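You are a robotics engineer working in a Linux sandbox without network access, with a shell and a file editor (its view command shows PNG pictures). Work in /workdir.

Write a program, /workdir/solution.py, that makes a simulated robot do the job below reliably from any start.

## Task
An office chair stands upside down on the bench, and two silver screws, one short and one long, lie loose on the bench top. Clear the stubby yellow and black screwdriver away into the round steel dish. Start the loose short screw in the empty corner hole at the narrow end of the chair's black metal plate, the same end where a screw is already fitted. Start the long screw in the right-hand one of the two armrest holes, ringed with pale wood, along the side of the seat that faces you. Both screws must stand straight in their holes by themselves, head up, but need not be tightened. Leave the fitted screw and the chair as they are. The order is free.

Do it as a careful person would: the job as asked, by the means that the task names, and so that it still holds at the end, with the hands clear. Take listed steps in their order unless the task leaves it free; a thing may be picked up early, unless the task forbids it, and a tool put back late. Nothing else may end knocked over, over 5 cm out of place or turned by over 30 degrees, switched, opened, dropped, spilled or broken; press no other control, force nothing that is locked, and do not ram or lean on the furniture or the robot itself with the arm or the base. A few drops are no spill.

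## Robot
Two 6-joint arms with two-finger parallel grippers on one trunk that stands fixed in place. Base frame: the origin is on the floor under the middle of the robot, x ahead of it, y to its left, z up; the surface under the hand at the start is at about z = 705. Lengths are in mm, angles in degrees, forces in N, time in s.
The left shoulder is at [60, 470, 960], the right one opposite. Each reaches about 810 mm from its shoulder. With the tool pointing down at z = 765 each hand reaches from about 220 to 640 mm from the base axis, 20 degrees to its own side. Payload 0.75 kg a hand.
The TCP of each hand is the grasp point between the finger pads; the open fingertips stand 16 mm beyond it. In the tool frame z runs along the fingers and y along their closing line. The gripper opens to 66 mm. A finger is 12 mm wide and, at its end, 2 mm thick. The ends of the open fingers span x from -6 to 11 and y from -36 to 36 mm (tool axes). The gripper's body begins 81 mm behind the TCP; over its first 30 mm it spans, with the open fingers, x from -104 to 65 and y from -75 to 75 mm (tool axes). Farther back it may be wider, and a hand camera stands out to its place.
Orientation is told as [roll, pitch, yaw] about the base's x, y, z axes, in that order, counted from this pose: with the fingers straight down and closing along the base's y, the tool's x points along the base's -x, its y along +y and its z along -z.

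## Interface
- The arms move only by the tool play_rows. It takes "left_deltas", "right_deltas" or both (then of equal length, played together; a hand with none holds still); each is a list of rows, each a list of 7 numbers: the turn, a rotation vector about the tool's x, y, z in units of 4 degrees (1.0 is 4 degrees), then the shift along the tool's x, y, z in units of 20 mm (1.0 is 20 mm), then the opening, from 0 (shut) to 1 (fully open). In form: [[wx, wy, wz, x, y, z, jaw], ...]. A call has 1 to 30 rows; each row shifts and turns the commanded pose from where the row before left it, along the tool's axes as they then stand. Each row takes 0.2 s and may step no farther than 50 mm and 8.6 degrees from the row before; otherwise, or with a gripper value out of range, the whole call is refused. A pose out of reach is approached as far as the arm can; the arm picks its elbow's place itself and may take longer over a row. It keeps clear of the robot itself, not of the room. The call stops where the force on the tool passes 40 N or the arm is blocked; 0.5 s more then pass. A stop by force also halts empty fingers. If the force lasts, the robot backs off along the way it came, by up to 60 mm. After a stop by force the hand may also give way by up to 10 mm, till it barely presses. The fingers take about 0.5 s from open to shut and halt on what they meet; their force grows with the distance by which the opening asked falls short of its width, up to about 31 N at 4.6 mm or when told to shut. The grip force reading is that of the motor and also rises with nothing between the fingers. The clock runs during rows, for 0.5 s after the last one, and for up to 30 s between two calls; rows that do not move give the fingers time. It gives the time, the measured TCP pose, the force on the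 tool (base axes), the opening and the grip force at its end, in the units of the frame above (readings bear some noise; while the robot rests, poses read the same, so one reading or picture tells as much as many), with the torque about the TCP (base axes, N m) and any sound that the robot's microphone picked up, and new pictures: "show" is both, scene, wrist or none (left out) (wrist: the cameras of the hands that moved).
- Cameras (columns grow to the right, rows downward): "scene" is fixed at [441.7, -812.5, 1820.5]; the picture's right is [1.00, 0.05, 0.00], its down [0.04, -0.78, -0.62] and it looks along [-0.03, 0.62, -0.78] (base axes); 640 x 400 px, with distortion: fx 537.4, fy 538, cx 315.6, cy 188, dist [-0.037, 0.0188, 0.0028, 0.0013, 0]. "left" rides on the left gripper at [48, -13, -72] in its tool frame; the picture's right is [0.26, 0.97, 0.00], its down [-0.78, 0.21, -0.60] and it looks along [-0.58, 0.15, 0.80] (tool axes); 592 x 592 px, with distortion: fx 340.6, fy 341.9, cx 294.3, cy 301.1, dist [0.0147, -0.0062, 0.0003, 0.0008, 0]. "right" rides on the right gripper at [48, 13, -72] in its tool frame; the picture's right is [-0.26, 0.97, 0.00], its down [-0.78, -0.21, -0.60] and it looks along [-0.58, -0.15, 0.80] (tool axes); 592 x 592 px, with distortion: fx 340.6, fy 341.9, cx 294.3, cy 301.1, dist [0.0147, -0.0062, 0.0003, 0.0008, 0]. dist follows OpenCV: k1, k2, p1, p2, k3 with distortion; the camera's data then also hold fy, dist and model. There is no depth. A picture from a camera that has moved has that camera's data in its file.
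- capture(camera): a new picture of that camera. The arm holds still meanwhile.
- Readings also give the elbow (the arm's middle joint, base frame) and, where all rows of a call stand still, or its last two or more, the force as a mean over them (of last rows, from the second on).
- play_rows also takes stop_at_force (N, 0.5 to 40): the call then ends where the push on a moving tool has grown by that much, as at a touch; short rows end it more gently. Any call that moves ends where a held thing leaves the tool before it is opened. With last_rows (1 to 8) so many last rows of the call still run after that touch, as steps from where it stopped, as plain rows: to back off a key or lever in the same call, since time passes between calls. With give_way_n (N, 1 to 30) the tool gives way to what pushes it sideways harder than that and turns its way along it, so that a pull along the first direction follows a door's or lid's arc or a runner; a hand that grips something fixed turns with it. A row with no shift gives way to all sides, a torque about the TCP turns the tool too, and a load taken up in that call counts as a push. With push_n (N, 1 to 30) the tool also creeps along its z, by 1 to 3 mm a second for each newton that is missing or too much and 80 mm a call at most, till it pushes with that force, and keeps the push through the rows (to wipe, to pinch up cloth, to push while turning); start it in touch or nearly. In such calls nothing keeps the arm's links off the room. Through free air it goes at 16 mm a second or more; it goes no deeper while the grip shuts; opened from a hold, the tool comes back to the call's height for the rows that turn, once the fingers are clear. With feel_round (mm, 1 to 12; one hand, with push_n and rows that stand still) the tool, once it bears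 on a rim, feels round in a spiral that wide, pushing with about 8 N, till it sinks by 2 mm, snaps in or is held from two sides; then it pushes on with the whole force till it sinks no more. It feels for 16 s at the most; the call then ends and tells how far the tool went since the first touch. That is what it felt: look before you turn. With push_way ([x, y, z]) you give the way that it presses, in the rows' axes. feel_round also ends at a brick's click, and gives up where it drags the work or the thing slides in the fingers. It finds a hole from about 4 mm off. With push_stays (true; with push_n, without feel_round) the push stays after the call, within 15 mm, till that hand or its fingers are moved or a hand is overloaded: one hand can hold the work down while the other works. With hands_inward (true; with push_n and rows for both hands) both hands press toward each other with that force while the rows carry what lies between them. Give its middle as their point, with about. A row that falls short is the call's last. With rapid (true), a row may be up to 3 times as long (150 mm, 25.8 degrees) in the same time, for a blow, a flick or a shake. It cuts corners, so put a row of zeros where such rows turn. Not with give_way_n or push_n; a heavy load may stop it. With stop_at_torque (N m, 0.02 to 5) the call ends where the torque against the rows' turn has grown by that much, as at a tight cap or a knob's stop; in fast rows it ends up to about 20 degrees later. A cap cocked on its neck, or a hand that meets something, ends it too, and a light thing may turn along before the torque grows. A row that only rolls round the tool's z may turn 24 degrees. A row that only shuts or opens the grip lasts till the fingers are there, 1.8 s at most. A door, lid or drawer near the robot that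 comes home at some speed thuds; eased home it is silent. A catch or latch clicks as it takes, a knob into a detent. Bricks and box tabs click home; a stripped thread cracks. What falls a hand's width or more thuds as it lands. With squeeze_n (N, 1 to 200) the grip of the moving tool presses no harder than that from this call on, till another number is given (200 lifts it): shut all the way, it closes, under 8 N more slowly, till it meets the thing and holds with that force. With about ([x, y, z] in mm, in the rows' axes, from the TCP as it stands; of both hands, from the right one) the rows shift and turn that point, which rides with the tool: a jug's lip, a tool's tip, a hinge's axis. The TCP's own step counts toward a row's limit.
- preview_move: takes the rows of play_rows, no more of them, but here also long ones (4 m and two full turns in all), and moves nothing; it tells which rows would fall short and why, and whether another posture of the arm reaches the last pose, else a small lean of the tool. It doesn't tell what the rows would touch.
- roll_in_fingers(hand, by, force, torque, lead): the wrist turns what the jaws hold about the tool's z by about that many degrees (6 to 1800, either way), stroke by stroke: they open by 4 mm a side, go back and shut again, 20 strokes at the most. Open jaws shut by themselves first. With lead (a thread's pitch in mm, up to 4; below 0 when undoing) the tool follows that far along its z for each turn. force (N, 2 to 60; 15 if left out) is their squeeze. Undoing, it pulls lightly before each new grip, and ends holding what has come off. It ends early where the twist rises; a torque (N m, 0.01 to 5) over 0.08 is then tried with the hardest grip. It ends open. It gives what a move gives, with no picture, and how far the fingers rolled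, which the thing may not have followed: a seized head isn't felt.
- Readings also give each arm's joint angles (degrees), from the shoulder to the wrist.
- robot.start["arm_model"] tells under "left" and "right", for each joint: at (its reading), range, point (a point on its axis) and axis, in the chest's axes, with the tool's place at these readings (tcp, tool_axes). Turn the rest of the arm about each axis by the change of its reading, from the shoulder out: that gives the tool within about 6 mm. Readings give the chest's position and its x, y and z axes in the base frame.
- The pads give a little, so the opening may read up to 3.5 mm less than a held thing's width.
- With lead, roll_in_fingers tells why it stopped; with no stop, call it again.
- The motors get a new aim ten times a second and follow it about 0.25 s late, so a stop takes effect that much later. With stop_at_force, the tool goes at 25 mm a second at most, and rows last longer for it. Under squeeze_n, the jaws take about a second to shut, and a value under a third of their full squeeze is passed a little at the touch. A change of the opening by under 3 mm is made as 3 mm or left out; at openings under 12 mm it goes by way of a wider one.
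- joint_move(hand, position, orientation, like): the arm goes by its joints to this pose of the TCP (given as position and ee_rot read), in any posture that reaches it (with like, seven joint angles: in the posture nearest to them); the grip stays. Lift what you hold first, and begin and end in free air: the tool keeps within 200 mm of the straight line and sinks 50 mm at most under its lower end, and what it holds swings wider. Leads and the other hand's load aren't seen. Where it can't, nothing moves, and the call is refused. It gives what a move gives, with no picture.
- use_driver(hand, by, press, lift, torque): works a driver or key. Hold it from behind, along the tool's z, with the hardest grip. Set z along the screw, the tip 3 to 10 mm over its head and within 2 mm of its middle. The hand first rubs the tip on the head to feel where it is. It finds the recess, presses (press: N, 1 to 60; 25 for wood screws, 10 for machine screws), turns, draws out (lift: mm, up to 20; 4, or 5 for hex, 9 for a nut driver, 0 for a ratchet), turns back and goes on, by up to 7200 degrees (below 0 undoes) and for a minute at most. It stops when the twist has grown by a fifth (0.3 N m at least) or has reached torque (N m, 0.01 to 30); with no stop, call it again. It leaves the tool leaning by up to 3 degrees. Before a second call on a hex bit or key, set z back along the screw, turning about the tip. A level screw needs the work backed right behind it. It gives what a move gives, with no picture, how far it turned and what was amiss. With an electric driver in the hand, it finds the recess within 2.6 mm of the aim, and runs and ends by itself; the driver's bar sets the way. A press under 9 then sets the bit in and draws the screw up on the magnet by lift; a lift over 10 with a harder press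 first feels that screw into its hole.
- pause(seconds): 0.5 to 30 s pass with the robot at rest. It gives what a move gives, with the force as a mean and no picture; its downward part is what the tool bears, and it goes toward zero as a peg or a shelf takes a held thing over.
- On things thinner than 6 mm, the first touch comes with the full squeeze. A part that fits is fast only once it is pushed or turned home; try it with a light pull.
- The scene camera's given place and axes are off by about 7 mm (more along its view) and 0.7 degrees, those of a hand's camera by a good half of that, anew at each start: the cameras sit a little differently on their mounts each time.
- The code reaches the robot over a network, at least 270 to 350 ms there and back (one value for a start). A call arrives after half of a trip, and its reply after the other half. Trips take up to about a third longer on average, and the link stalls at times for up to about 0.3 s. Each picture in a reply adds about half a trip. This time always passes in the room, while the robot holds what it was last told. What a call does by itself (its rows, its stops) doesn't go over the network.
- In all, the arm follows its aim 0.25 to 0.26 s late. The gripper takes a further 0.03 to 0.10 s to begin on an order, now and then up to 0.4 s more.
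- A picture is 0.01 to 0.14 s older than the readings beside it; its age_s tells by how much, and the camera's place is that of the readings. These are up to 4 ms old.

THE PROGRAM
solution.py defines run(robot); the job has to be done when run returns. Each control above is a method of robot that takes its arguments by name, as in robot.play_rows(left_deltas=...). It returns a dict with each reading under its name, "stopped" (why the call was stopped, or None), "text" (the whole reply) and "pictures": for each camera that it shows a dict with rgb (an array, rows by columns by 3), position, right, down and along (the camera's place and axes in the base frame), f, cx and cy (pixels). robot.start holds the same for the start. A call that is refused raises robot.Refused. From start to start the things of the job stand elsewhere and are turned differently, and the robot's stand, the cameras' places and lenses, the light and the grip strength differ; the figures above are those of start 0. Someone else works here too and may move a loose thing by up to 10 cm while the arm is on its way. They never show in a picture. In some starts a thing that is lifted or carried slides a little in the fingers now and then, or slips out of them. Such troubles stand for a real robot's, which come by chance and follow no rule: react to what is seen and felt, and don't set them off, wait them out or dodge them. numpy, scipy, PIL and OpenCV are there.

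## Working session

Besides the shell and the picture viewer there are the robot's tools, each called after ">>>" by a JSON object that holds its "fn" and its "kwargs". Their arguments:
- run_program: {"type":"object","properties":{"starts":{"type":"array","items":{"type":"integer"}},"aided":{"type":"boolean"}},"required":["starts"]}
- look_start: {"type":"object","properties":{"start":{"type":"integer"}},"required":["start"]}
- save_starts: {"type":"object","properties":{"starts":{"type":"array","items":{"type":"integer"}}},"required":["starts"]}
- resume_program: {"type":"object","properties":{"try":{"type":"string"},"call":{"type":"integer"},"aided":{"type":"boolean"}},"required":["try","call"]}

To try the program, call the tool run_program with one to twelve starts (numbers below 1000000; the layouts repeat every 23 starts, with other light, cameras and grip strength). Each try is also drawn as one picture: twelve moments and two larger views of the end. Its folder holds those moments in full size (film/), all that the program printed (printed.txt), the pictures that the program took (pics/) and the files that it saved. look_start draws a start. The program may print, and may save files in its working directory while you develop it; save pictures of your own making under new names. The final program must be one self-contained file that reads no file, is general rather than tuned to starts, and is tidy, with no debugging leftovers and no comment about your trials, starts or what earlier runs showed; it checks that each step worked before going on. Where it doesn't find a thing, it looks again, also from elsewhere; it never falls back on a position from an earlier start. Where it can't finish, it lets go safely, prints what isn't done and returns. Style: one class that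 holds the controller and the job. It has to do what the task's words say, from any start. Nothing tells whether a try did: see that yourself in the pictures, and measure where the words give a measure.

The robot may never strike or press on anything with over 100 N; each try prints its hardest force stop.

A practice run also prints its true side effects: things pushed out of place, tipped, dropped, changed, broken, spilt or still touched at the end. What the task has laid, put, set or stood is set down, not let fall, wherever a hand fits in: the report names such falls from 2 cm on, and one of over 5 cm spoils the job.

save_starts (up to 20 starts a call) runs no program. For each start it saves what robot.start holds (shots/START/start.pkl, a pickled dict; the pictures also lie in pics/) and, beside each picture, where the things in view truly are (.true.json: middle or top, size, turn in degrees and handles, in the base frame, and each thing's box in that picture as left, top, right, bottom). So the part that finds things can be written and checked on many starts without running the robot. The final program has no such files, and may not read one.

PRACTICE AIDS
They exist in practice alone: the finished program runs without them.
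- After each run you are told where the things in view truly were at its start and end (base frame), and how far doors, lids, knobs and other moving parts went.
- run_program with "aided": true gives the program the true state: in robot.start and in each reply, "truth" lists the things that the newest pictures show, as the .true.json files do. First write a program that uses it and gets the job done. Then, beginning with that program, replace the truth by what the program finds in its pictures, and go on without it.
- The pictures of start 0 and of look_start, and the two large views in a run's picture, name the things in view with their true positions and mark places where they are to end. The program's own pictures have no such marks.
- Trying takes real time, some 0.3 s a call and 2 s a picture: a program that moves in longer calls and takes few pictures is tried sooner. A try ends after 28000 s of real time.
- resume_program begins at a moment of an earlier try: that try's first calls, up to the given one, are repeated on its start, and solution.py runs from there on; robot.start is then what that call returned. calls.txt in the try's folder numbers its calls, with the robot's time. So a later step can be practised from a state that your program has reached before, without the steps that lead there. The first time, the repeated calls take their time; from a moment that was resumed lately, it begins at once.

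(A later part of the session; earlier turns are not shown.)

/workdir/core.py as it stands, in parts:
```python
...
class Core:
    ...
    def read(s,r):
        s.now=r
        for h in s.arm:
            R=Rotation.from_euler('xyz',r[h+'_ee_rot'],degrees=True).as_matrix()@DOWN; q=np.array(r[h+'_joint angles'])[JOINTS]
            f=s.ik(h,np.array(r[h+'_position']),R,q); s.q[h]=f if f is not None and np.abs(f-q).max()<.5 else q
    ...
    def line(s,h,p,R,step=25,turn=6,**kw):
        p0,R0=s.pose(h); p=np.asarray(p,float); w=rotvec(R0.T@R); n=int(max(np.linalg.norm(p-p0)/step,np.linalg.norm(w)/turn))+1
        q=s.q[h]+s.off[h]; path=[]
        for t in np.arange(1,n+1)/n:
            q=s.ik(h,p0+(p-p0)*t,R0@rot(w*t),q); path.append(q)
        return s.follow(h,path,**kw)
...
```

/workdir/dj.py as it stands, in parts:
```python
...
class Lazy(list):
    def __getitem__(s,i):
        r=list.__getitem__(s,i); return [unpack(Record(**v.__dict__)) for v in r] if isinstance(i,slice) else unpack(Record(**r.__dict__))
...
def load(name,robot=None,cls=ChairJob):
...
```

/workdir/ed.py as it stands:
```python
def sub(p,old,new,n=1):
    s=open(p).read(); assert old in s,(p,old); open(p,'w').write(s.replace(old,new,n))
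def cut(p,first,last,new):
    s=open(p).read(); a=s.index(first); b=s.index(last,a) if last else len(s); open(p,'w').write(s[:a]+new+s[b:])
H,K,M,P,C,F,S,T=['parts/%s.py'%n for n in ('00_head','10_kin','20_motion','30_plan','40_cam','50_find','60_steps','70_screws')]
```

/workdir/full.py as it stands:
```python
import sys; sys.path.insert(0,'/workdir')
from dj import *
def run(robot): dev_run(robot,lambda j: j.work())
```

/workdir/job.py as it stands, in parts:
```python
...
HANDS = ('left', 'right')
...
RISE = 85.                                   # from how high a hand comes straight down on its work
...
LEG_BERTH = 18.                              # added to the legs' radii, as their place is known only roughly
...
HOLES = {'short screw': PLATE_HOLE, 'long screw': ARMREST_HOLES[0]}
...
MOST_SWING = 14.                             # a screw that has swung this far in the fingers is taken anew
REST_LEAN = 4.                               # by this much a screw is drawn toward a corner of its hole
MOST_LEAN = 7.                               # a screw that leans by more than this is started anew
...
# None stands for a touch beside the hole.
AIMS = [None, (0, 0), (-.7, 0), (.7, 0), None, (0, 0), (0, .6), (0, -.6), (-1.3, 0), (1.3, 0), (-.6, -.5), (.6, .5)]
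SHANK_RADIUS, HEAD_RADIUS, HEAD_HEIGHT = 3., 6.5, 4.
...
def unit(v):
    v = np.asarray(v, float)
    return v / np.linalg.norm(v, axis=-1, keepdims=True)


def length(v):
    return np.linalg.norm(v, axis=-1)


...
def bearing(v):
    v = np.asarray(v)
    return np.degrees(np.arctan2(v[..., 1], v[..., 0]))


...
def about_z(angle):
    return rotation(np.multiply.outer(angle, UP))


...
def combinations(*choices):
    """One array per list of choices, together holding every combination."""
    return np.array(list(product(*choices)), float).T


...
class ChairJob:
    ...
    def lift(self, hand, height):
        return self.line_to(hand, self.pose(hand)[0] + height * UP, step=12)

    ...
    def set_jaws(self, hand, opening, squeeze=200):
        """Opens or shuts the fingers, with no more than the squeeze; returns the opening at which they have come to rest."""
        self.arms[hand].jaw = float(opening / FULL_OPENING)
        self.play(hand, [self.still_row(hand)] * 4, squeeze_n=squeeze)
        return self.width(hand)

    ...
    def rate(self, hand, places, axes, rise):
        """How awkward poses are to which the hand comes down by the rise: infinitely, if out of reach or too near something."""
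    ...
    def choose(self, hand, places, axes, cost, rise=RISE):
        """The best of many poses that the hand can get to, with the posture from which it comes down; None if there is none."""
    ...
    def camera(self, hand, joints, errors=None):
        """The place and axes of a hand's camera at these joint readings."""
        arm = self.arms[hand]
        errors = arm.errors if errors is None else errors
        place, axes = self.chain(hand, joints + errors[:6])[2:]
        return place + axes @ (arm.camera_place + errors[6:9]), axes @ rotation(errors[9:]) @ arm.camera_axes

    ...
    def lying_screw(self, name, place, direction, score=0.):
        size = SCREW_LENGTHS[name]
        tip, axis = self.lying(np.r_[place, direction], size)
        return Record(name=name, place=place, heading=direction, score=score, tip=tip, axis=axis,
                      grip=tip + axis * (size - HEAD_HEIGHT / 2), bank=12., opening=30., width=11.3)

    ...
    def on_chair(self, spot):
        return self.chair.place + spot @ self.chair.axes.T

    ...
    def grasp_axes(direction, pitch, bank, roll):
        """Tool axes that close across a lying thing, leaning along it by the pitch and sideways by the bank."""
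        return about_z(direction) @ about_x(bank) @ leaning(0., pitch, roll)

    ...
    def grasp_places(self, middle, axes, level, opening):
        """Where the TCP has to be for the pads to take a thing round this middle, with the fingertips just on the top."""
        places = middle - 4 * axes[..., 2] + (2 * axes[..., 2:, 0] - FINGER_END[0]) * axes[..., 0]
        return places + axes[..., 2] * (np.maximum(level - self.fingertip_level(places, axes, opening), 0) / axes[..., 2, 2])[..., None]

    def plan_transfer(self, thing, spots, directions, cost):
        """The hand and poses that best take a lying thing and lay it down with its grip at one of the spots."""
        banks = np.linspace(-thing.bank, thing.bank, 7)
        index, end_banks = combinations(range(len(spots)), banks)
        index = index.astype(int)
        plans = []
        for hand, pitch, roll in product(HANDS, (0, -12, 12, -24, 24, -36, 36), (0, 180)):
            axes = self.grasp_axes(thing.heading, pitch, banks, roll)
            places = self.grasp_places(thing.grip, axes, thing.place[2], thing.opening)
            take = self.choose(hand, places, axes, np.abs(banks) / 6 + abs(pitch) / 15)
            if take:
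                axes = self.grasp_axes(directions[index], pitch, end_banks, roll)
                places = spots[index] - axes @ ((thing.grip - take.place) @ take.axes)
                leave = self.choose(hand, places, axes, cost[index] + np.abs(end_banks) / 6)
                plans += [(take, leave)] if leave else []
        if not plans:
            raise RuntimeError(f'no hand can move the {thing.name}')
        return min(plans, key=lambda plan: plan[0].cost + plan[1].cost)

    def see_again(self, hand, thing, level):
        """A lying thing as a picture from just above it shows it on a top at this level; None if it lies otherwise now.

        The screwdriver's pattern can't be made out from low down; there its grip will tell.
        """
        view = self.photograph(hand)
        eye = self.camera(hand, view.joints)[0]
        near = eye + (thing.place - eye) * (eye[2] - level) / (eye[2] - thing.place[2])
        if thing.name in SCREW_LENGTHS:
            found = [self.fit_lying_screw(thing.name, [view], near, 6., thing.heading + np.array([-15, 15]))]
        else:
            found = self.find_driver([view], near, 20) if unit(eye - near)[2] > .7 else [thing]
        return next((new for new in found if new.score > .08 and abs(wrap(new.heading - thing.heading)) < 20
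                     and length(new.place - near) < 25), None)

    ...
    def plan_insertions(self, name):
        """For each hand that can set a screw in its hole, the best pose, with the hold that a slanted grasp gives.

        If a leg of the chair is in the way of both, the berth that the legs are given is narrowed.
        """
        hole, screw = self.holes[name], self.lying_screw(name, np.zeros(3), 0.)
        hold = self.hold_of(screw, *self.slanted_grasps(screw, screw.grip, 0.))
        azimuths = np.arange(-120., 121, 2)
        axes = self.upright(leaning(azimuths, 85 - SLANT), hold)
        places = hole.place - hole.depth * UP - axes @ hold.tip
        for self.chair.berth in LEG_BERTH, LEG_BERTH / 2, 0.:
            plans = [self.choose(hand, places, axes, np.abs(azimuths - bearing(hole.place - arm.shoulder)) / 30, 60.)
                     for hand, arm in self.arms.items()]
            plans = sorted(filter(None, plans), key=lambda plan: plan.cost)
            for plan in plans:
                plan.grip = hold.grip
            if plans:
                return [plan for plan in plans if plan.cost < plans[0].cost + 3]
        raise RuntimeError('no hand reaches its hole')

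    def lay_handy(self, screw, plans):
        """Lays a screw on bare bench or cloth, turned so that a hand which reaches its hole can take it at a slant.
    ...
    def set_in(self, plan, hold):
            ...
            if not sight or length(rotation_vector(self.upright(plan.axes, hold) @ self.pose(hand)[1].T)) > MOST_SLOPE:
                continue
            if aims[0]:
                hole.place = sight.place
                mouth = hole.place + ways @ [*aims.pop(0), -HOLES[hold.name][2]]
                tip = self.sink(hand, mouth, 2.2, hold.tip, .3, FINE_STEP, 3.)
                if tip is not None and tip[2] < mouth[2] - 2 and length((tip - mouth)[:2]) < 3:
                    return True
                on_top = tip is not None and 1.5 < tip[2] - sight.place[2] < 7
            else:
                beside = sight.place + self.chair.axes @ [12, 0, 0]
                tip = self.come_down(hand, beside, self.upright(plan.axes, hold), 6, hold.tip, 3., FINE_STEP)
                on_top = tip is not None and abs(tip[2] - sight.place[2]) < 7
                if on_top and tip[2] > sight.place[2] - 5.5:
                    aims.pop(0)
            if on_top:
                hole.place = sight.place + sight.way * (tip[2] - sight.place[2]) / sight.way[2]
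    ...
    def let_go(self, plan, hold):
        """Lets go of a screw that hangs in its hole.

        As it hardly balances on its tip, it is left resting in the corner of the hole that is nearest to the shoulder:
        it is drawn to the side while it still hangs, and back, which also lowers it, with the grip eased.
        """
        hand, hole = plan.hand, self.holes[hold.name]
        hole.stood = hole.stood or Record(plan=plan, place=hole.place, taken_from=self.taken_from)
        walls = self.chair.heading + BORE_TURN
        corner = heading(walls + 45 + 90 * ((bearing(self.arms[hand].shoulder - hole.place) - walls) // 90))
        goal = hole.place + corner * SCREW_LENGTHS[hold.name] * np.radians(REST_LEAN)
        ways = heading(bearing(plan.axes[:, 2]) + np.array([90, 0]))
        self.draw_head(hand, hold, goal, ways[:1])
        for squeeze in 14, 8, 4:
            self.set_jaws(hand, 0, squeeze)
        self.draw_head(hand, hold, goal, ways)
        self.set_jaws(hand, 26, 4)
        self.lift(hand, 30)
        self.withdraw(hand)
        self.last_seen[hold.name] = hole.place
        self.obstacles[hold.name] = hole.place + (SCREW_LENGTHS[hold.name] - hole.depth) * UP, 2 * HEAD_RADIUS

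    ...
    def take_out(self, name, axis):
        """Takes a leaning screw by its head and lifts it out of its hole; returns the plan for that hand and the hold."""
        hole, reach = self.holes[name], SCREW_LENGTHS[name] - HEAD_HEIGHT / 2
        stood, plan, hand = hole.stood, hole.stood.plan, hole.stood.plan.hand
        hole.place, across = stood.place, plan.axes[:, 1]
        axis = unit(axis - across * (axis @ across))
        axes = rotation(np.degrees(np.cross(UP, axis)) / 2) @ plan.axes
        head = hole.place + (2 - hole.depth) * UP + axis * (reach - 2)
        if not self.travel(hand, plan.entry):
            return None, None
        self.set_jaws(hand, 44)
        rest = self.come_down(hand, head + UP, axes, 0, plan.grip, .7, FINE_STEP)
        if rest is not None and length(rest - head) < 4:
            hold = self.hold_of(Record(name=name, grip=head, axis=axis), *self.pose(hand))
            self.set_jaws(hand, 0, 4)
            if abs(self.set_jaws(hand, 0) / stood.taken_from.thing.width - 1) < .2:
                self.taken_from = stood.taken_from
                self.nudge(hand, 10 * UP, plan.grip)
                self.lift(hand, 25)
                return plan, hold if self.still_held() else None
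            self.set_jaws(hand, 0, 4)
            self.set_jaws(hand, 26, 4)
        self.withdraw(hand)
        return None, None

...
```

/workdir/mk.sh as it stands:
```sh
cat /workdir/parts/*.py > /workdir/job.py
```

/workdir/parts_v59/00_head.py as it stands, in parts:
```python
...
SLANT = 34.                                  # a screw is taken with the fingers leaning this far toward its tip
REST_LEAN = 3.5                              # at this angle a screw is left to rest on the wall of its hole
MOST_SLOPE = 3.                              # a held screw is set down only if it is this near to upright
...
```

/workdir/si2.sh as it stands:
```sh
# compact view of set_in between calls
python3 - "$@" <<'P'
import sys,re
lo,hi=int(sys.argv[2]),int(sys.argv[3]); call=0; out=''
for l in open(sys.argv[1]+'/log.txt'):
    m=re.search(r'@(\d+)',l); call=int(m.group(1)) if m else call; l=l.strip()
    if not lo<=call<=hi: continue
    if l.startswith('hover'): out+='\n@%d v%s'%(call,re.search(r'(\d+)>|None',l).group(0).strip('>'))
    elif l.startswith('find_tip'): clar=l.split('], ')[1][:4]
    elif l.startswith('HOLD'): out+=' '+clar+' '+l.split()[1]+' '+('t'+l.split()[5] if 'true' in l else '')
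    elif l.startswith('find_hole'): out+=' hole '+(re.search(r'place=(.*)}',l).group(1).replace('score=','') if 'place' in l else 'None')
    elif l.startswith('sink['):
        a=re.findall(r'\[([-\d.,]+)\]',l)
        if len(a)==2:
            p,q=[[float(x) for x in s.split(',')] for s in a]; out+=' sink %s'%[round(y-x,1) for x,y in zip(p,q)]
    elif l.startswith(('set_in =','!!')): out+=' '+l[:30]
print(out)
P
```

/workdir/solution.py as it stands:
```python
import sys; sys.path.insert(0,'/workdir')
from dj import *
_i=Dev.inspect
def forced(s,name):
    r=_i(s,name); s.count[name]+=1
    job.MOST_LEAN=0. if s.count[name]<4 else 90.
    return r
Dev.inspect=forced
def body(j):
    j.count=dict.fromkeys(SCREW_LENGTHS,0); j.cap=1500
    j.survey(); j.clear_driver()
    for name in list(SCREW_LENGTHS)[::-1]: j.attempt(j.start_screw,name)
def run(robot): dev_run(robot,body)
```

```bash
cd /workdir; sh si2.sh runs/062_start1 207 398; sh si2.sh runs/062_start17 277 561; sh si2.sh runs/062_start2 228 710; sh si2.sh runs/062_start5 412 637; sed -n '/>pick_up @39/,/pick_up =/p' runs/062_start17/log.txt | cut -c1-200
```

```text
@213 v35 0.29 [26.6,0.5,32.9] t8 hole [464.2,-69.9,783.] 2.03 sink [1.3, 0.0, 4.2]
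@241 v38 0.30 [26.3,1.,33.3] t7 hole [458.7,-68.3,787.2] 1.98 sink [0.2, 1.1, -0.4]
@267 v41 0.45 [26.3,4.1,32.8] t6 hole [458.7,-67.9,787.2] 2.13
@274 v44 0.45 [26.5,4.5,32.6] t1 hole [458.5,-68.1,787.2] 2.10 sink [0.7, -0.1, -0.4]
@299 v47 0.45 [26.1,4.6,33.] t1 hole [458.3,-67.9,787.2] 2.15 sink [-0.3, -0.1, -0.4]
@337 v50 0.47 [25.7,4.7,33.4] t1 hole [458.3,-67.9,787.2] 2.07 sink [1.3, 2.0, -0.2]
@372 v53 0.43 [25.5,4.7,33.6] t0 hole [458.9,-68.1,787.] 2.14 sink [-1.2, 0.3, -2.3] set_in = True @398 256s

@283 v53 0.41 [26.7,3.6,31.5] t7 hole [509.1,33.,784.2] 2.41
@290 v56 0.43 [26.7,3.8,31.5] t1 hole [509.1,33.,784.2] 2.40 sink [-0.4, -1.1, 2.0]
@322 v59 0.40 [27.,3.7,31.1] t1 hole [508.3,35.5,786.2] 2.39 sink [-0.9, 0.0, 0.0]
@353 v62 0.37 [27.3,3.8,30.7] t0 hole [508.3,35.5,786.2] 2.39 sink [-0.2, -1.1, 0.2]
@380 v65 0.38 [27.2,3.8,30.9] t2 hole [508.3,35.5,786.2] 2.41 sink [-0.2, 0.1, 0.2]
@411 v68 0.42 [27.2,3.9,30.9] t1 hole [508.1,35.1,786.2] 2.31 sink [-2.0, -0.9, 0.1]
@454 v71 0.37 [27.3,4.2,30.7] t1 hole [507.9,35.3,786.3] 2.38 sink [0.1, -0.2, -0.1]
@486 v74 0.41 [27.,4.4,31.] t1 hole [508.3,35.3,786.3] 2.42 sink [0.4, -0.8, 0.0]
@518 v77 0.40 [27.2,4.4,30.8] t1 hole [508.1,35.7,786.3] 2.41 sink [0.5, -0.7, 1.4]
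@537 v80 0.41 [27.1,4.5,30.9] t1 hole [508.3,35.3,786.3] 2.42 sink [-0.5, 0.5, -2.3] set_in = True @561 418s

@234 v35 0.44 [27.7,-1.3,32.8] t3 hole [459.3,-115.,784.5] 1.78 sink [-0.2, -0.8, -0.4]
@278 v38 0.39 [27.6,-1.2,32.9] t0 hole [460.,-115.,784.1] 1.45 sink [-0.1, 0.5, 0.1]
@315 v41 0.41 [27.6,-1.2,32.9] t0 hole [460.,-115.2,784.1] 1.58 sink [1.2, 0.3, 0.4]
@338 v44 0.41 [27.6,-1.,33.] t0 hole [460.2,-114.8,784.1] 1.66 sink [0.6, 1.0, 0.2]
@370 v47 0.43 [27.2,-1.,33.5] t1 hole [459.6,-114.8,784.1] 1.69 sink [-1.1, -0.4, 0.3]
@412 v50 0.37 [27.1,-0.8,33.6] t1 hole [459.5,-115.,784.4] 1.50 sink [-1.3, -1.0, -3.0] set_in = True @434 284s sink [0.6, 0.0, 0.0]
@497 v59 0.44 [27.,1.2,33.7] t4 hole [459.5,-115.,784.4] 1.82 sink [0.2, -0.1, -2.0]
@554 v62 0.41 [26.1,1.4,34.6] t1 hole [462.1,-114.8,782.4] 1.70 sink [0.5, -0.7, 0.2]
@576 v65 0.40 [25.8,1.4,34.8] t3 hole [461.5,-115.2,782.4] 1.76 sink [1.4, -0.5, -0.1]
@611 v68 0.34 [25.8,1.5,34.8] t3 hole [462.1,-114.8,782.4] 1.81 sink [0.7, 0.7, 0.1]
@648 v71 0.40 [25.3,1.3,35.3] t2 hole [461.5,-115.,782.4] 1.88 sink [1.6, -0.7, 0.2]
@690 v74 0.35 [25.7,1.4,34.9] t4 hole [461.3,-115.,782.6] 1.69 sink [-0.9, -0.8, -2.7] set_in = True @710 330s

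@418 v54 0.46 [26.,-0.3,34.] t4 hole [383.9,-201.4,786.8] 2.26 sink [1.3, 1.8, -0.9]
@469 v57 0.36 [28.9,0.7,30.4] t10 hole [385.2,-200.7,785.9] 1.98
@476 v60 0.46 [28.8,0.9,30.5] t2 hole [385.8,-200.7,785.9] 1.57 sink [0.7, 0.6, 1.2]
@508 v63 0.46 [28.7,1.1,30.7] t1 hole [386.4,-200.9,785.9] 1.64 sink [0.1, 0.3, 1.5]
@541 v66 0.46 [28.7,1.1,30.7] t1 hole [385.8,-200.9,785.9] 1.67 sink [0.1, 0.2, 1.2]
@575 v69 0.47 [28.2,1.3,31.3] t1 hole [385.6,-201.1,785.9] 1.78 sink [1.7, 0.7, 1.2]
@608 v72 0.47 [28.2,1.7,31.3] t2 hole [383.5,-201.4,787.1] 1.67 sink [-1.3, -1.9, -2.7] set_in = True @637 336s
```

```bash
cd /workdir; cat > t90.py <<'E'
from dj import *
import pickle,re,glob
res={}
for r in sys.argv[1:]:
    d=pickle.load(open(r+'/state.pkl','rb')); steps={s[0]:s for s in d['steps']}; del d
    name=None; hole=None; inside=False
    for l in open(r+'/log.txt'):
        l=l.strip()
        if l.startswith('>start_screw'): name=l.split()[1]
        if l.startswith('>set_in'): inside=True
        if l.startswith('set_in ='): inside=False
        if l.startswith('find_hole') and 'place=' in l: hole=np.array(eval(re.search(r'place=(\[.*?\])',l).group(1))); c0=int(re.search(r'@(\d+)',l).group(1))
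        if inside and l.startswith('sink[') and 'None' not in l:
            p,q=[np.array(eval('['+s+']')) for s in re.findall(r'\[([-\d.,]+)\]',l)]; c1=int(re.search(r'@(\d+)',l).group(1))
            if length((p-hole)[:2])>3: continue
            S=[steps[c] for c in range(c0+1,c1+1) if c in steps]
            S=[s for s in S if length(s[4]-p)<15]
            top=max(q[2],p[2]); k=[i for i,s in enumerate(S) if s[4][2]<top+.3]
            if not k: continue
            s=S[k[0]]; B=about_z(bearing(s[3][1][:,2])); a=S[max(k[0]-1,0)][4]; b=s[4]; t=np.clip((a[2]-top)/max(a[2]-b[2],1e-3),0,1); at=a+(b-a)*t
            res.setdefault(name,[]).append((*((at-hole)@B)[:2],q[2]-p[2],*((at-p)@B)[:2],int(r[6:8])))
for n,v in res.items():
    v=np.array(v); ok=v[:,2]<-2
    print(n,len(v),'ok',ok.sum(),'mean ok',v[ok,:2].mean(0),'sd',v[ok,:2].std(0),'landing err mean',v[:,3:5].mean(0),'sd',v[:,3:5].std(0))
    for lo in np.arange(-2,2,.4):
        m=(v[:,0]>=lo)&(v[:,0]<lo+.4); my=(v[:,1]>=lo)&(v[:,1]<lo+.4); print('  %.1f x %d/%d   y %d/%d'%(lo+.2,(ok&m).sum(),m.sum(),(ok&my).sum(),my.sum()))
    for run in np.unique(v[:,5]): m=v[:,5]==run; print('  run',run,(ok&m).sum(),m.sum(),v[ok&m,:2].mean(0))
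E
python3 t90.py runs/06[012]_start*; sed -n '/>pick_up @3/,/pick_up =/p' runs/062_start17/log.txt | cut -c1-200;  grep -A8 ">pick_up" runs/062_start17/log.txt | head -9 | cut -c1-200
```

```text
short 149 ok 61 mean ok [-0.18 -0.06] sd [0.57 0.62] landing err mean [0.16 0.03] sd [0.72 0.64]
  -1.8 x 1/4   y 0/1
  -1.4 x 3/6   y 1/2
  -1.0 x 5/12   y 1/8
  -0.6 x 7/17   y 11/20
  -0.2 x 22/35   y 23/44
  0.2 x 14/28   y 14/35
  0.6 x 7/17   y 5/20
  1.0 x 2/13   y 3/10
  1.4 x 0/10   y 2/7
  1.8 x 0/2   y 0/1
  run 60.0 27 70 [-0.22 -0.2 ]
  run 61.0 26 57 [-0.05  0.01]
  run 62.0 8 22 [-0.48  0.19]
long 118 ok 40 mean ok [-0.25 -0.17] sd [0.63 0.53] landing err mean [ 0.02 -0.08] sd [0.44 0.54]
  -1.8 x 0/0   y 1/1
  -1.4 x 3/6   y 1/2
  -1.0 x 2/7   y 2/9
  -0.6 x 11/21   y 7/19
  -0.2 x 14/35   y 14/39
  0.2 x 5/26   y 9/27
  0.6 x 2/10   y 6/15
  1.0 x 1/7   y 0/3
  1.4 x 1/5   y 0/2
  1.8 x 1/1   y 0/1
  run 60.0 21 65 [-0.28 -0.26]
  run 61.0 3 12 [-0.6 -0. ]
  run 62.0 16 41 [-0.14 -0.07]
  >pick_up  @39
    set_jaws[54.00] = 54.10 @42 1s
      see_again = None @44 2s
    straddle = None @44 3s
    set_jaws[66.00] = 66.00 @46 1s
  pick_up = None @46 15s
  >locate dish @46
      find_dish = [{name=dish place=[290.,40.,705.] score=0.63}] @48 1s
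    find[dish, [<view left 19>]] = [{name=dish place=[290.,40.,705.] score=0.63}] @48 1s
```

```bash
cd /workdir; cat > t91.py <<'E'
from dj import *
import re
for r in sys.argv[1:]:
    j=load(r+'/state.pkl'); L=open(r+'/log.txt').read().split('\n')
    for i,l in enumerate(L):
        if 'locate = {name=screwdriver' in l: place=np.array(eval(re.search(r'place=(\[.*?\])',l).group(1)))
        if 'see_again' in l and ('screwdriver' in l or 'None' in l) and int(re.search(r'@(\d+)',l).group(1))<110:
            c=int(re.search(r'@(\d+)',l).group(1)); v=[j.all[k] for k in range(16,min(45,len(j.all))) if list.__getitem__(j.all,k).call==c][0]
            eye=j.camera(v.hand,v.joints)[0]; print(r,c,'elev',round(np.degrees(np.arcsin(unit(eye-place)[2]))),l.strip()[12:90])
    del j
E
python3 t91.py runs/06[012]_start*
```

```text
runs/060_start1 44 elev 65 {name=screwdriver place=[443.5,-44.8,785.] heading=324 score=4.90 grip=[443.5,
runs/060_start13 43 elev 65 {name=screwdriver place=[449.5,-144.,785.] heading=324 score=4.66 grip=[449.5,
runs/060_start17 44 elev 46 None @44 1s
runs/060_start17 55 elev 46 None @55 1s
runs/060_start17 66 elev 46 {name=screwdriver place=[499.,51.2,785.] heading=328 score=3.75 grip=[499.,51.
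runs/060_start5 46 elev 65 {name=screwdriver place=[387.9,-176.5,785.] heading=284 score=4.48 grip=[387.9
runs/061_start1 43 elev 66 {name=screwdriver place=[445.,-46.3,785.] heading=324 score=4.87 grip=[445.,-4
runs/061_start14 46 elev 65 {name=screwdriver place=[396.9,-169.,785.] heading=276 score=3.93 grip=[396.9,
runs/061_start17 44 elev 46 None @44 2s
runs/061_start17 55 elev 46 None @55 1s
runs/061_start17 66 elev 46 None @66 1s
runs/061_start17 77 elev 47 {name=screwdriver place=[502.,49.7,785.] heading=320 score=3.76 grip=[502.,49.
runs/061_start5 46 elev 65 {name=screwdriver place=[387.9,-176.5,785.] heading=288 score=4.53 grip=[387.9
runs/062_start1 44 elev 71 {name=screwdriver place=[448.,-47.8,785.] heading=324 score=4.62 grip=[448.,-4
runs/062_start17 44 elev 47 None @44 2s
runs/062_start17 55 elev 47 None @55 1s
runs/062_start17 66 elev 46 None @66 2s
runs/062_start17 77 elev 47 None @77 1s
runs/062_start17 88 elev 47 None @88 2s
runs/062_start17 99 elev 46 None @99 2s
runs/062_start2 44 elev 66 {name=screwdriver place=[446.5,-92.8,785.] heading=328 score=4.74 grip=[446.5,
runs/062_start5 46 elev 65 {name=screwdriver place=[387.9,-178.,785.] heading=284 score=4.52 grip=[387.9,
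```

```bash
cd /workdir; python3 - <<'E'
from ed import *
sub(S,"unit(eye - near)[2] > .7 else","unit(eye - near)[2] > .82 else")
E
sh mk.sh; cat > t92.py <<'E'
from dj import *
rng=np.random.default_rng(1)
def can(j,thing,pitches,banks,rise=RISE):
    best=np.inf
    for hand,roll in product(HANDS,(0,180)):
        p,b=combinations(pitches,banks)
        axes=j.grasp_axes(thing.heading,p,b,roll); places=j.grasp_places(thing.grip,axes,thing.place[2],thing.opening)
        best=min(best,j.rate(hand,places,axes,rise).min())
    return np.isfinite(best)
for f in sys.argv[1:]:
    j=load(f); j.obstacles.pop('short screw',None); j.obstacles.pop('long screw',None)
    for nm,H in HOLES.items():
        T=[]
        for k in range(40):
            s=H+np.r_[rng.normal(0,18,2),0]; s[2]=0; T.append(j.lying_screw(nm,j.on_chair(s),rng.uniform(0,360)))
        out=[]
        for berth,pit,bk,rise in ((18,range(-36,37,12),12,85),(0,range(-36,37,12),12,85),(0,range(-60,61,12),12,85),(0,range(-60,61,12),12,50),(0,range(-60,61,12),24,85),(0,range(-60,61,12),24,50),(0,range(-60,61,12),36,50)):
            j.chair.berth=berth; out.append(sum(can(j,t,pit,np.linspace(-bk,bk,7),rise) for t in T))
        print(f[5:20],nm,out)
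E
ls runs/062_start5/at_* runs/062_start17/at_* runs/062_start1/at_* runs/060_start13/at_* | awk -F/ '!s[$2]++' | xargs python3 t92.py
```

```text
060_start13/at_ short screw [np.int64(7), np.int64(15), np.int64(31), np.int64(31), np.int64(38), np.int64(39), np.int64(40)]
060_start13/at_ long screw [np.int64(40), np.int64(40), np.int64(40), np.int64(40), np.int64(40), np.int64(40), np.int64(40)]
062_start1/at_c short screw [np.int64(25), np.int64(25), np.int64(28), np.int64(31), np.int64(36), np.int64(37), np.int64(40)]
062_start1/at_c long screw [np.int64(40), np.int64(40), np.int64(40), np.int64(40), np.int64(40), np.int64(40), np.int64(40)]
062_start17/at_ short screw [np.int64(33), np.int64(33), np.int64(33), np.int64(33), np.int64(37), np.int64(38), np.int64(40)]
062_start17/at_ long screw [np.int64(37), np.int64(40), np.int64(40), np.int64(40), np.int64(40), np.int64(40), np.int64(40)]
062_start5/at_c short screw [np.int64(0), np.int64(0), np.int64(17), np.int64(20), np.int64(24), np.int64(29), np.int64(39)]
062_start5/at_c long screw [np.int64(35), np.int64(40), np.int64(40), np.int64(40), np.int64(40), np.int64(40), np.int64(40)]
```

```bash
cd /workdir; python3 - <<'E'
from ed import *
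cut(S,"    def plan_transfer(","    def see_again(",'''    def plan_transfer(self, thing, spots, directions, cost):
        """The hand and poses that best take a lying thing and lay it down with its grip at one of the spots.

        Where there is little room, the fingers lean farther and close askew, which turns the thing into line.
        """
        banks = np.linspace(-thing.bank, thing.bank, 7)
        index, end_banks = combinations(range(len(spots)), banks)
        index, plans = index.astype(int), []
        for berth, most_pitch, most_skew in (LEG_BERTH, 36, 0), (LEG_BERTH / 2, 48, 20), (0, 60, 30), (0, 60, 50):
            self.chair.berth = min(self.chair.berth, berth)
            skews, first_banks = combinations(range(-most_skew, most_skew + 1, 10), banks)
            for hand, pitch, roll in product(HANDS, range(-most_pitch, most_pitch + 1, 12), (0, 180)):
                axes = self.grasp_axes(thing.heading + skews, pitch, first_banks, roll)
                places = self.grasp_places(thing.grip, axes, thing.place[2], thing.opening)
                take = self.choose(hand, places, axes, (np.abs(first_banks) + np.abs(skews)) / 6 + abs(pitch) / 15)
                if take:
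                    axes = self.grasp_axes(directions[index], pitch, end_banks, roll)
                    places = spots[index] - axes @ ((thing.grip - take.place) @ take.axes)
                    leave = self.choose(hand, places, axes, cost[index] + np.abs(end_banks) / 6)
                    plans += [(take, leave)] if leave else []
            if plans:
                return min(plans, key=lambda plan: plan[0].cost + plan[1].cost)
        raise RuntimeError(f'no hand can move the {thing.name}')

''')
sub(T,"                plan.grip = hold.grip\n","                plan.grip, plan.berth = hold.grip, self.chair.berth\n")
sub(T,"        hole.place, across = stood.place, plan.axes[:, 1]\n","        hole.place, self.chair.berth, across = stood.place, plan.berth, plan.axes[:, 1]\n")
sub(H,"AIMS = [None, (0, 0), (-.7, 0), (.7, 0), None, (0, 0), (0, .6), (0, -.6), (-1.3, 0), (1.3, 0), (-.6, -.5), (.6, .5)]",
"AIMS = [None, (-.3, 0), (-1, 0), (.3, 0), None, (-.3, 0), (-.3, .6), (-.3, -.6), (-1.5, 0), (1, 0), (-.9, -.5), (.3, .5)]")
sub(T,"on_top = tip is not None and 1.5 < tip[2] - sight.place[2] < 7","on_top = tip is not None and .8 < tip[2] - sight.place[2] < 7")
sub(H,"REST_LEAN = 4. ","REST_LEAN = 3. ")
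sub(T,"""        self.set_jaws(hand, 26, 4)
        self.lift(hand, 30)""","""        for opening in 0, 15, 26:
            self.set_jaws(hand, opening, 2)
        self.lift(hand, 30)""")
E
sh mk.sh; cat > t93.py <<'E'
from dj import *
rng=np.random.default_rng(1)
class Q(ChairJob):
    def pick_up(s,thing,take): s.got=take; return None
for f in sys.argv[1:]:
    j=load(f,cls=Q); j.obstacles.pop('short screw',None); j.obstacles.pop('long screw',None); nm='short screw'
    if nm not in j.holes: continue
    out=[]; t=time.time()
    for k in range(12):
        s=HOLES[nm]+np.r_[rng.normal(0,18,2),0]; s[2]=0; th=j.lying_screw(nm,j.on_chair(s),rng.uniform(0,360)); plans=j.plan_insertions(nm)
        try: j.lay_handy(th,plans); out.append('%d/%.0f'%(j.chair.berth,j.got.cost))
        except RuntimeError: out.append('NO')
    print(f[5:20],out,round(time.time()-t))
E
python3 t93.py runs/062_start5/state.pkl runs/060_start13/state.pkl runs/062_start1/state.pkl
```

```text
062_start5/stat ['NO', '9/9', '0/13', '0/14', '9/10', '9/10', '0/14', '0/7', '9/11', '9/10', 'NO', '9/8'] 5
060_start13/sta ['9/10', '9/8', '18/9', '9/11', '9/8', '9/10', '18/7', '9/11', '9/8', '9/14', '9/8', '9/8'] 24
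062_start1/stat ['9/11', '18/4', '9/10', '9/11', '18/4', '18/5', '18/5', '18/5', '18/4', '18/4', '18/6', '9/12'] 22
```

```bash
cd /workdir; python3 - <<'E'
from ed import *
sub(S,"for berth, most_pitch, most_skew in (LEG_BERTH, 36, 0), (LEG_BERTH / 2, 48, 20), (0, 60, 30), (0, 60, 50):","for berth, most_pitch, most_skew, stretch in (LEG_BERTH, 36, 0, 1), (LEG_BERTH / 2, 48, 20, 1), (0, 60, 30, 1), (0, 60, 50, 2):")
sub(S,"most_skew + 1, 10), banks)","most_skew + 1, 10), stretch * banks)")
E
sh mk.sh; python3 t93.py runs/062_start5/state.pkl; cp full.py solution.py
```

```text
062_start5/stat ['0/18', '9/9', '0/13', '0/13', '9/10', '9/10', '0/14', '0/7', '9/11', '9/10', '0/16', '9/8'] 6
```

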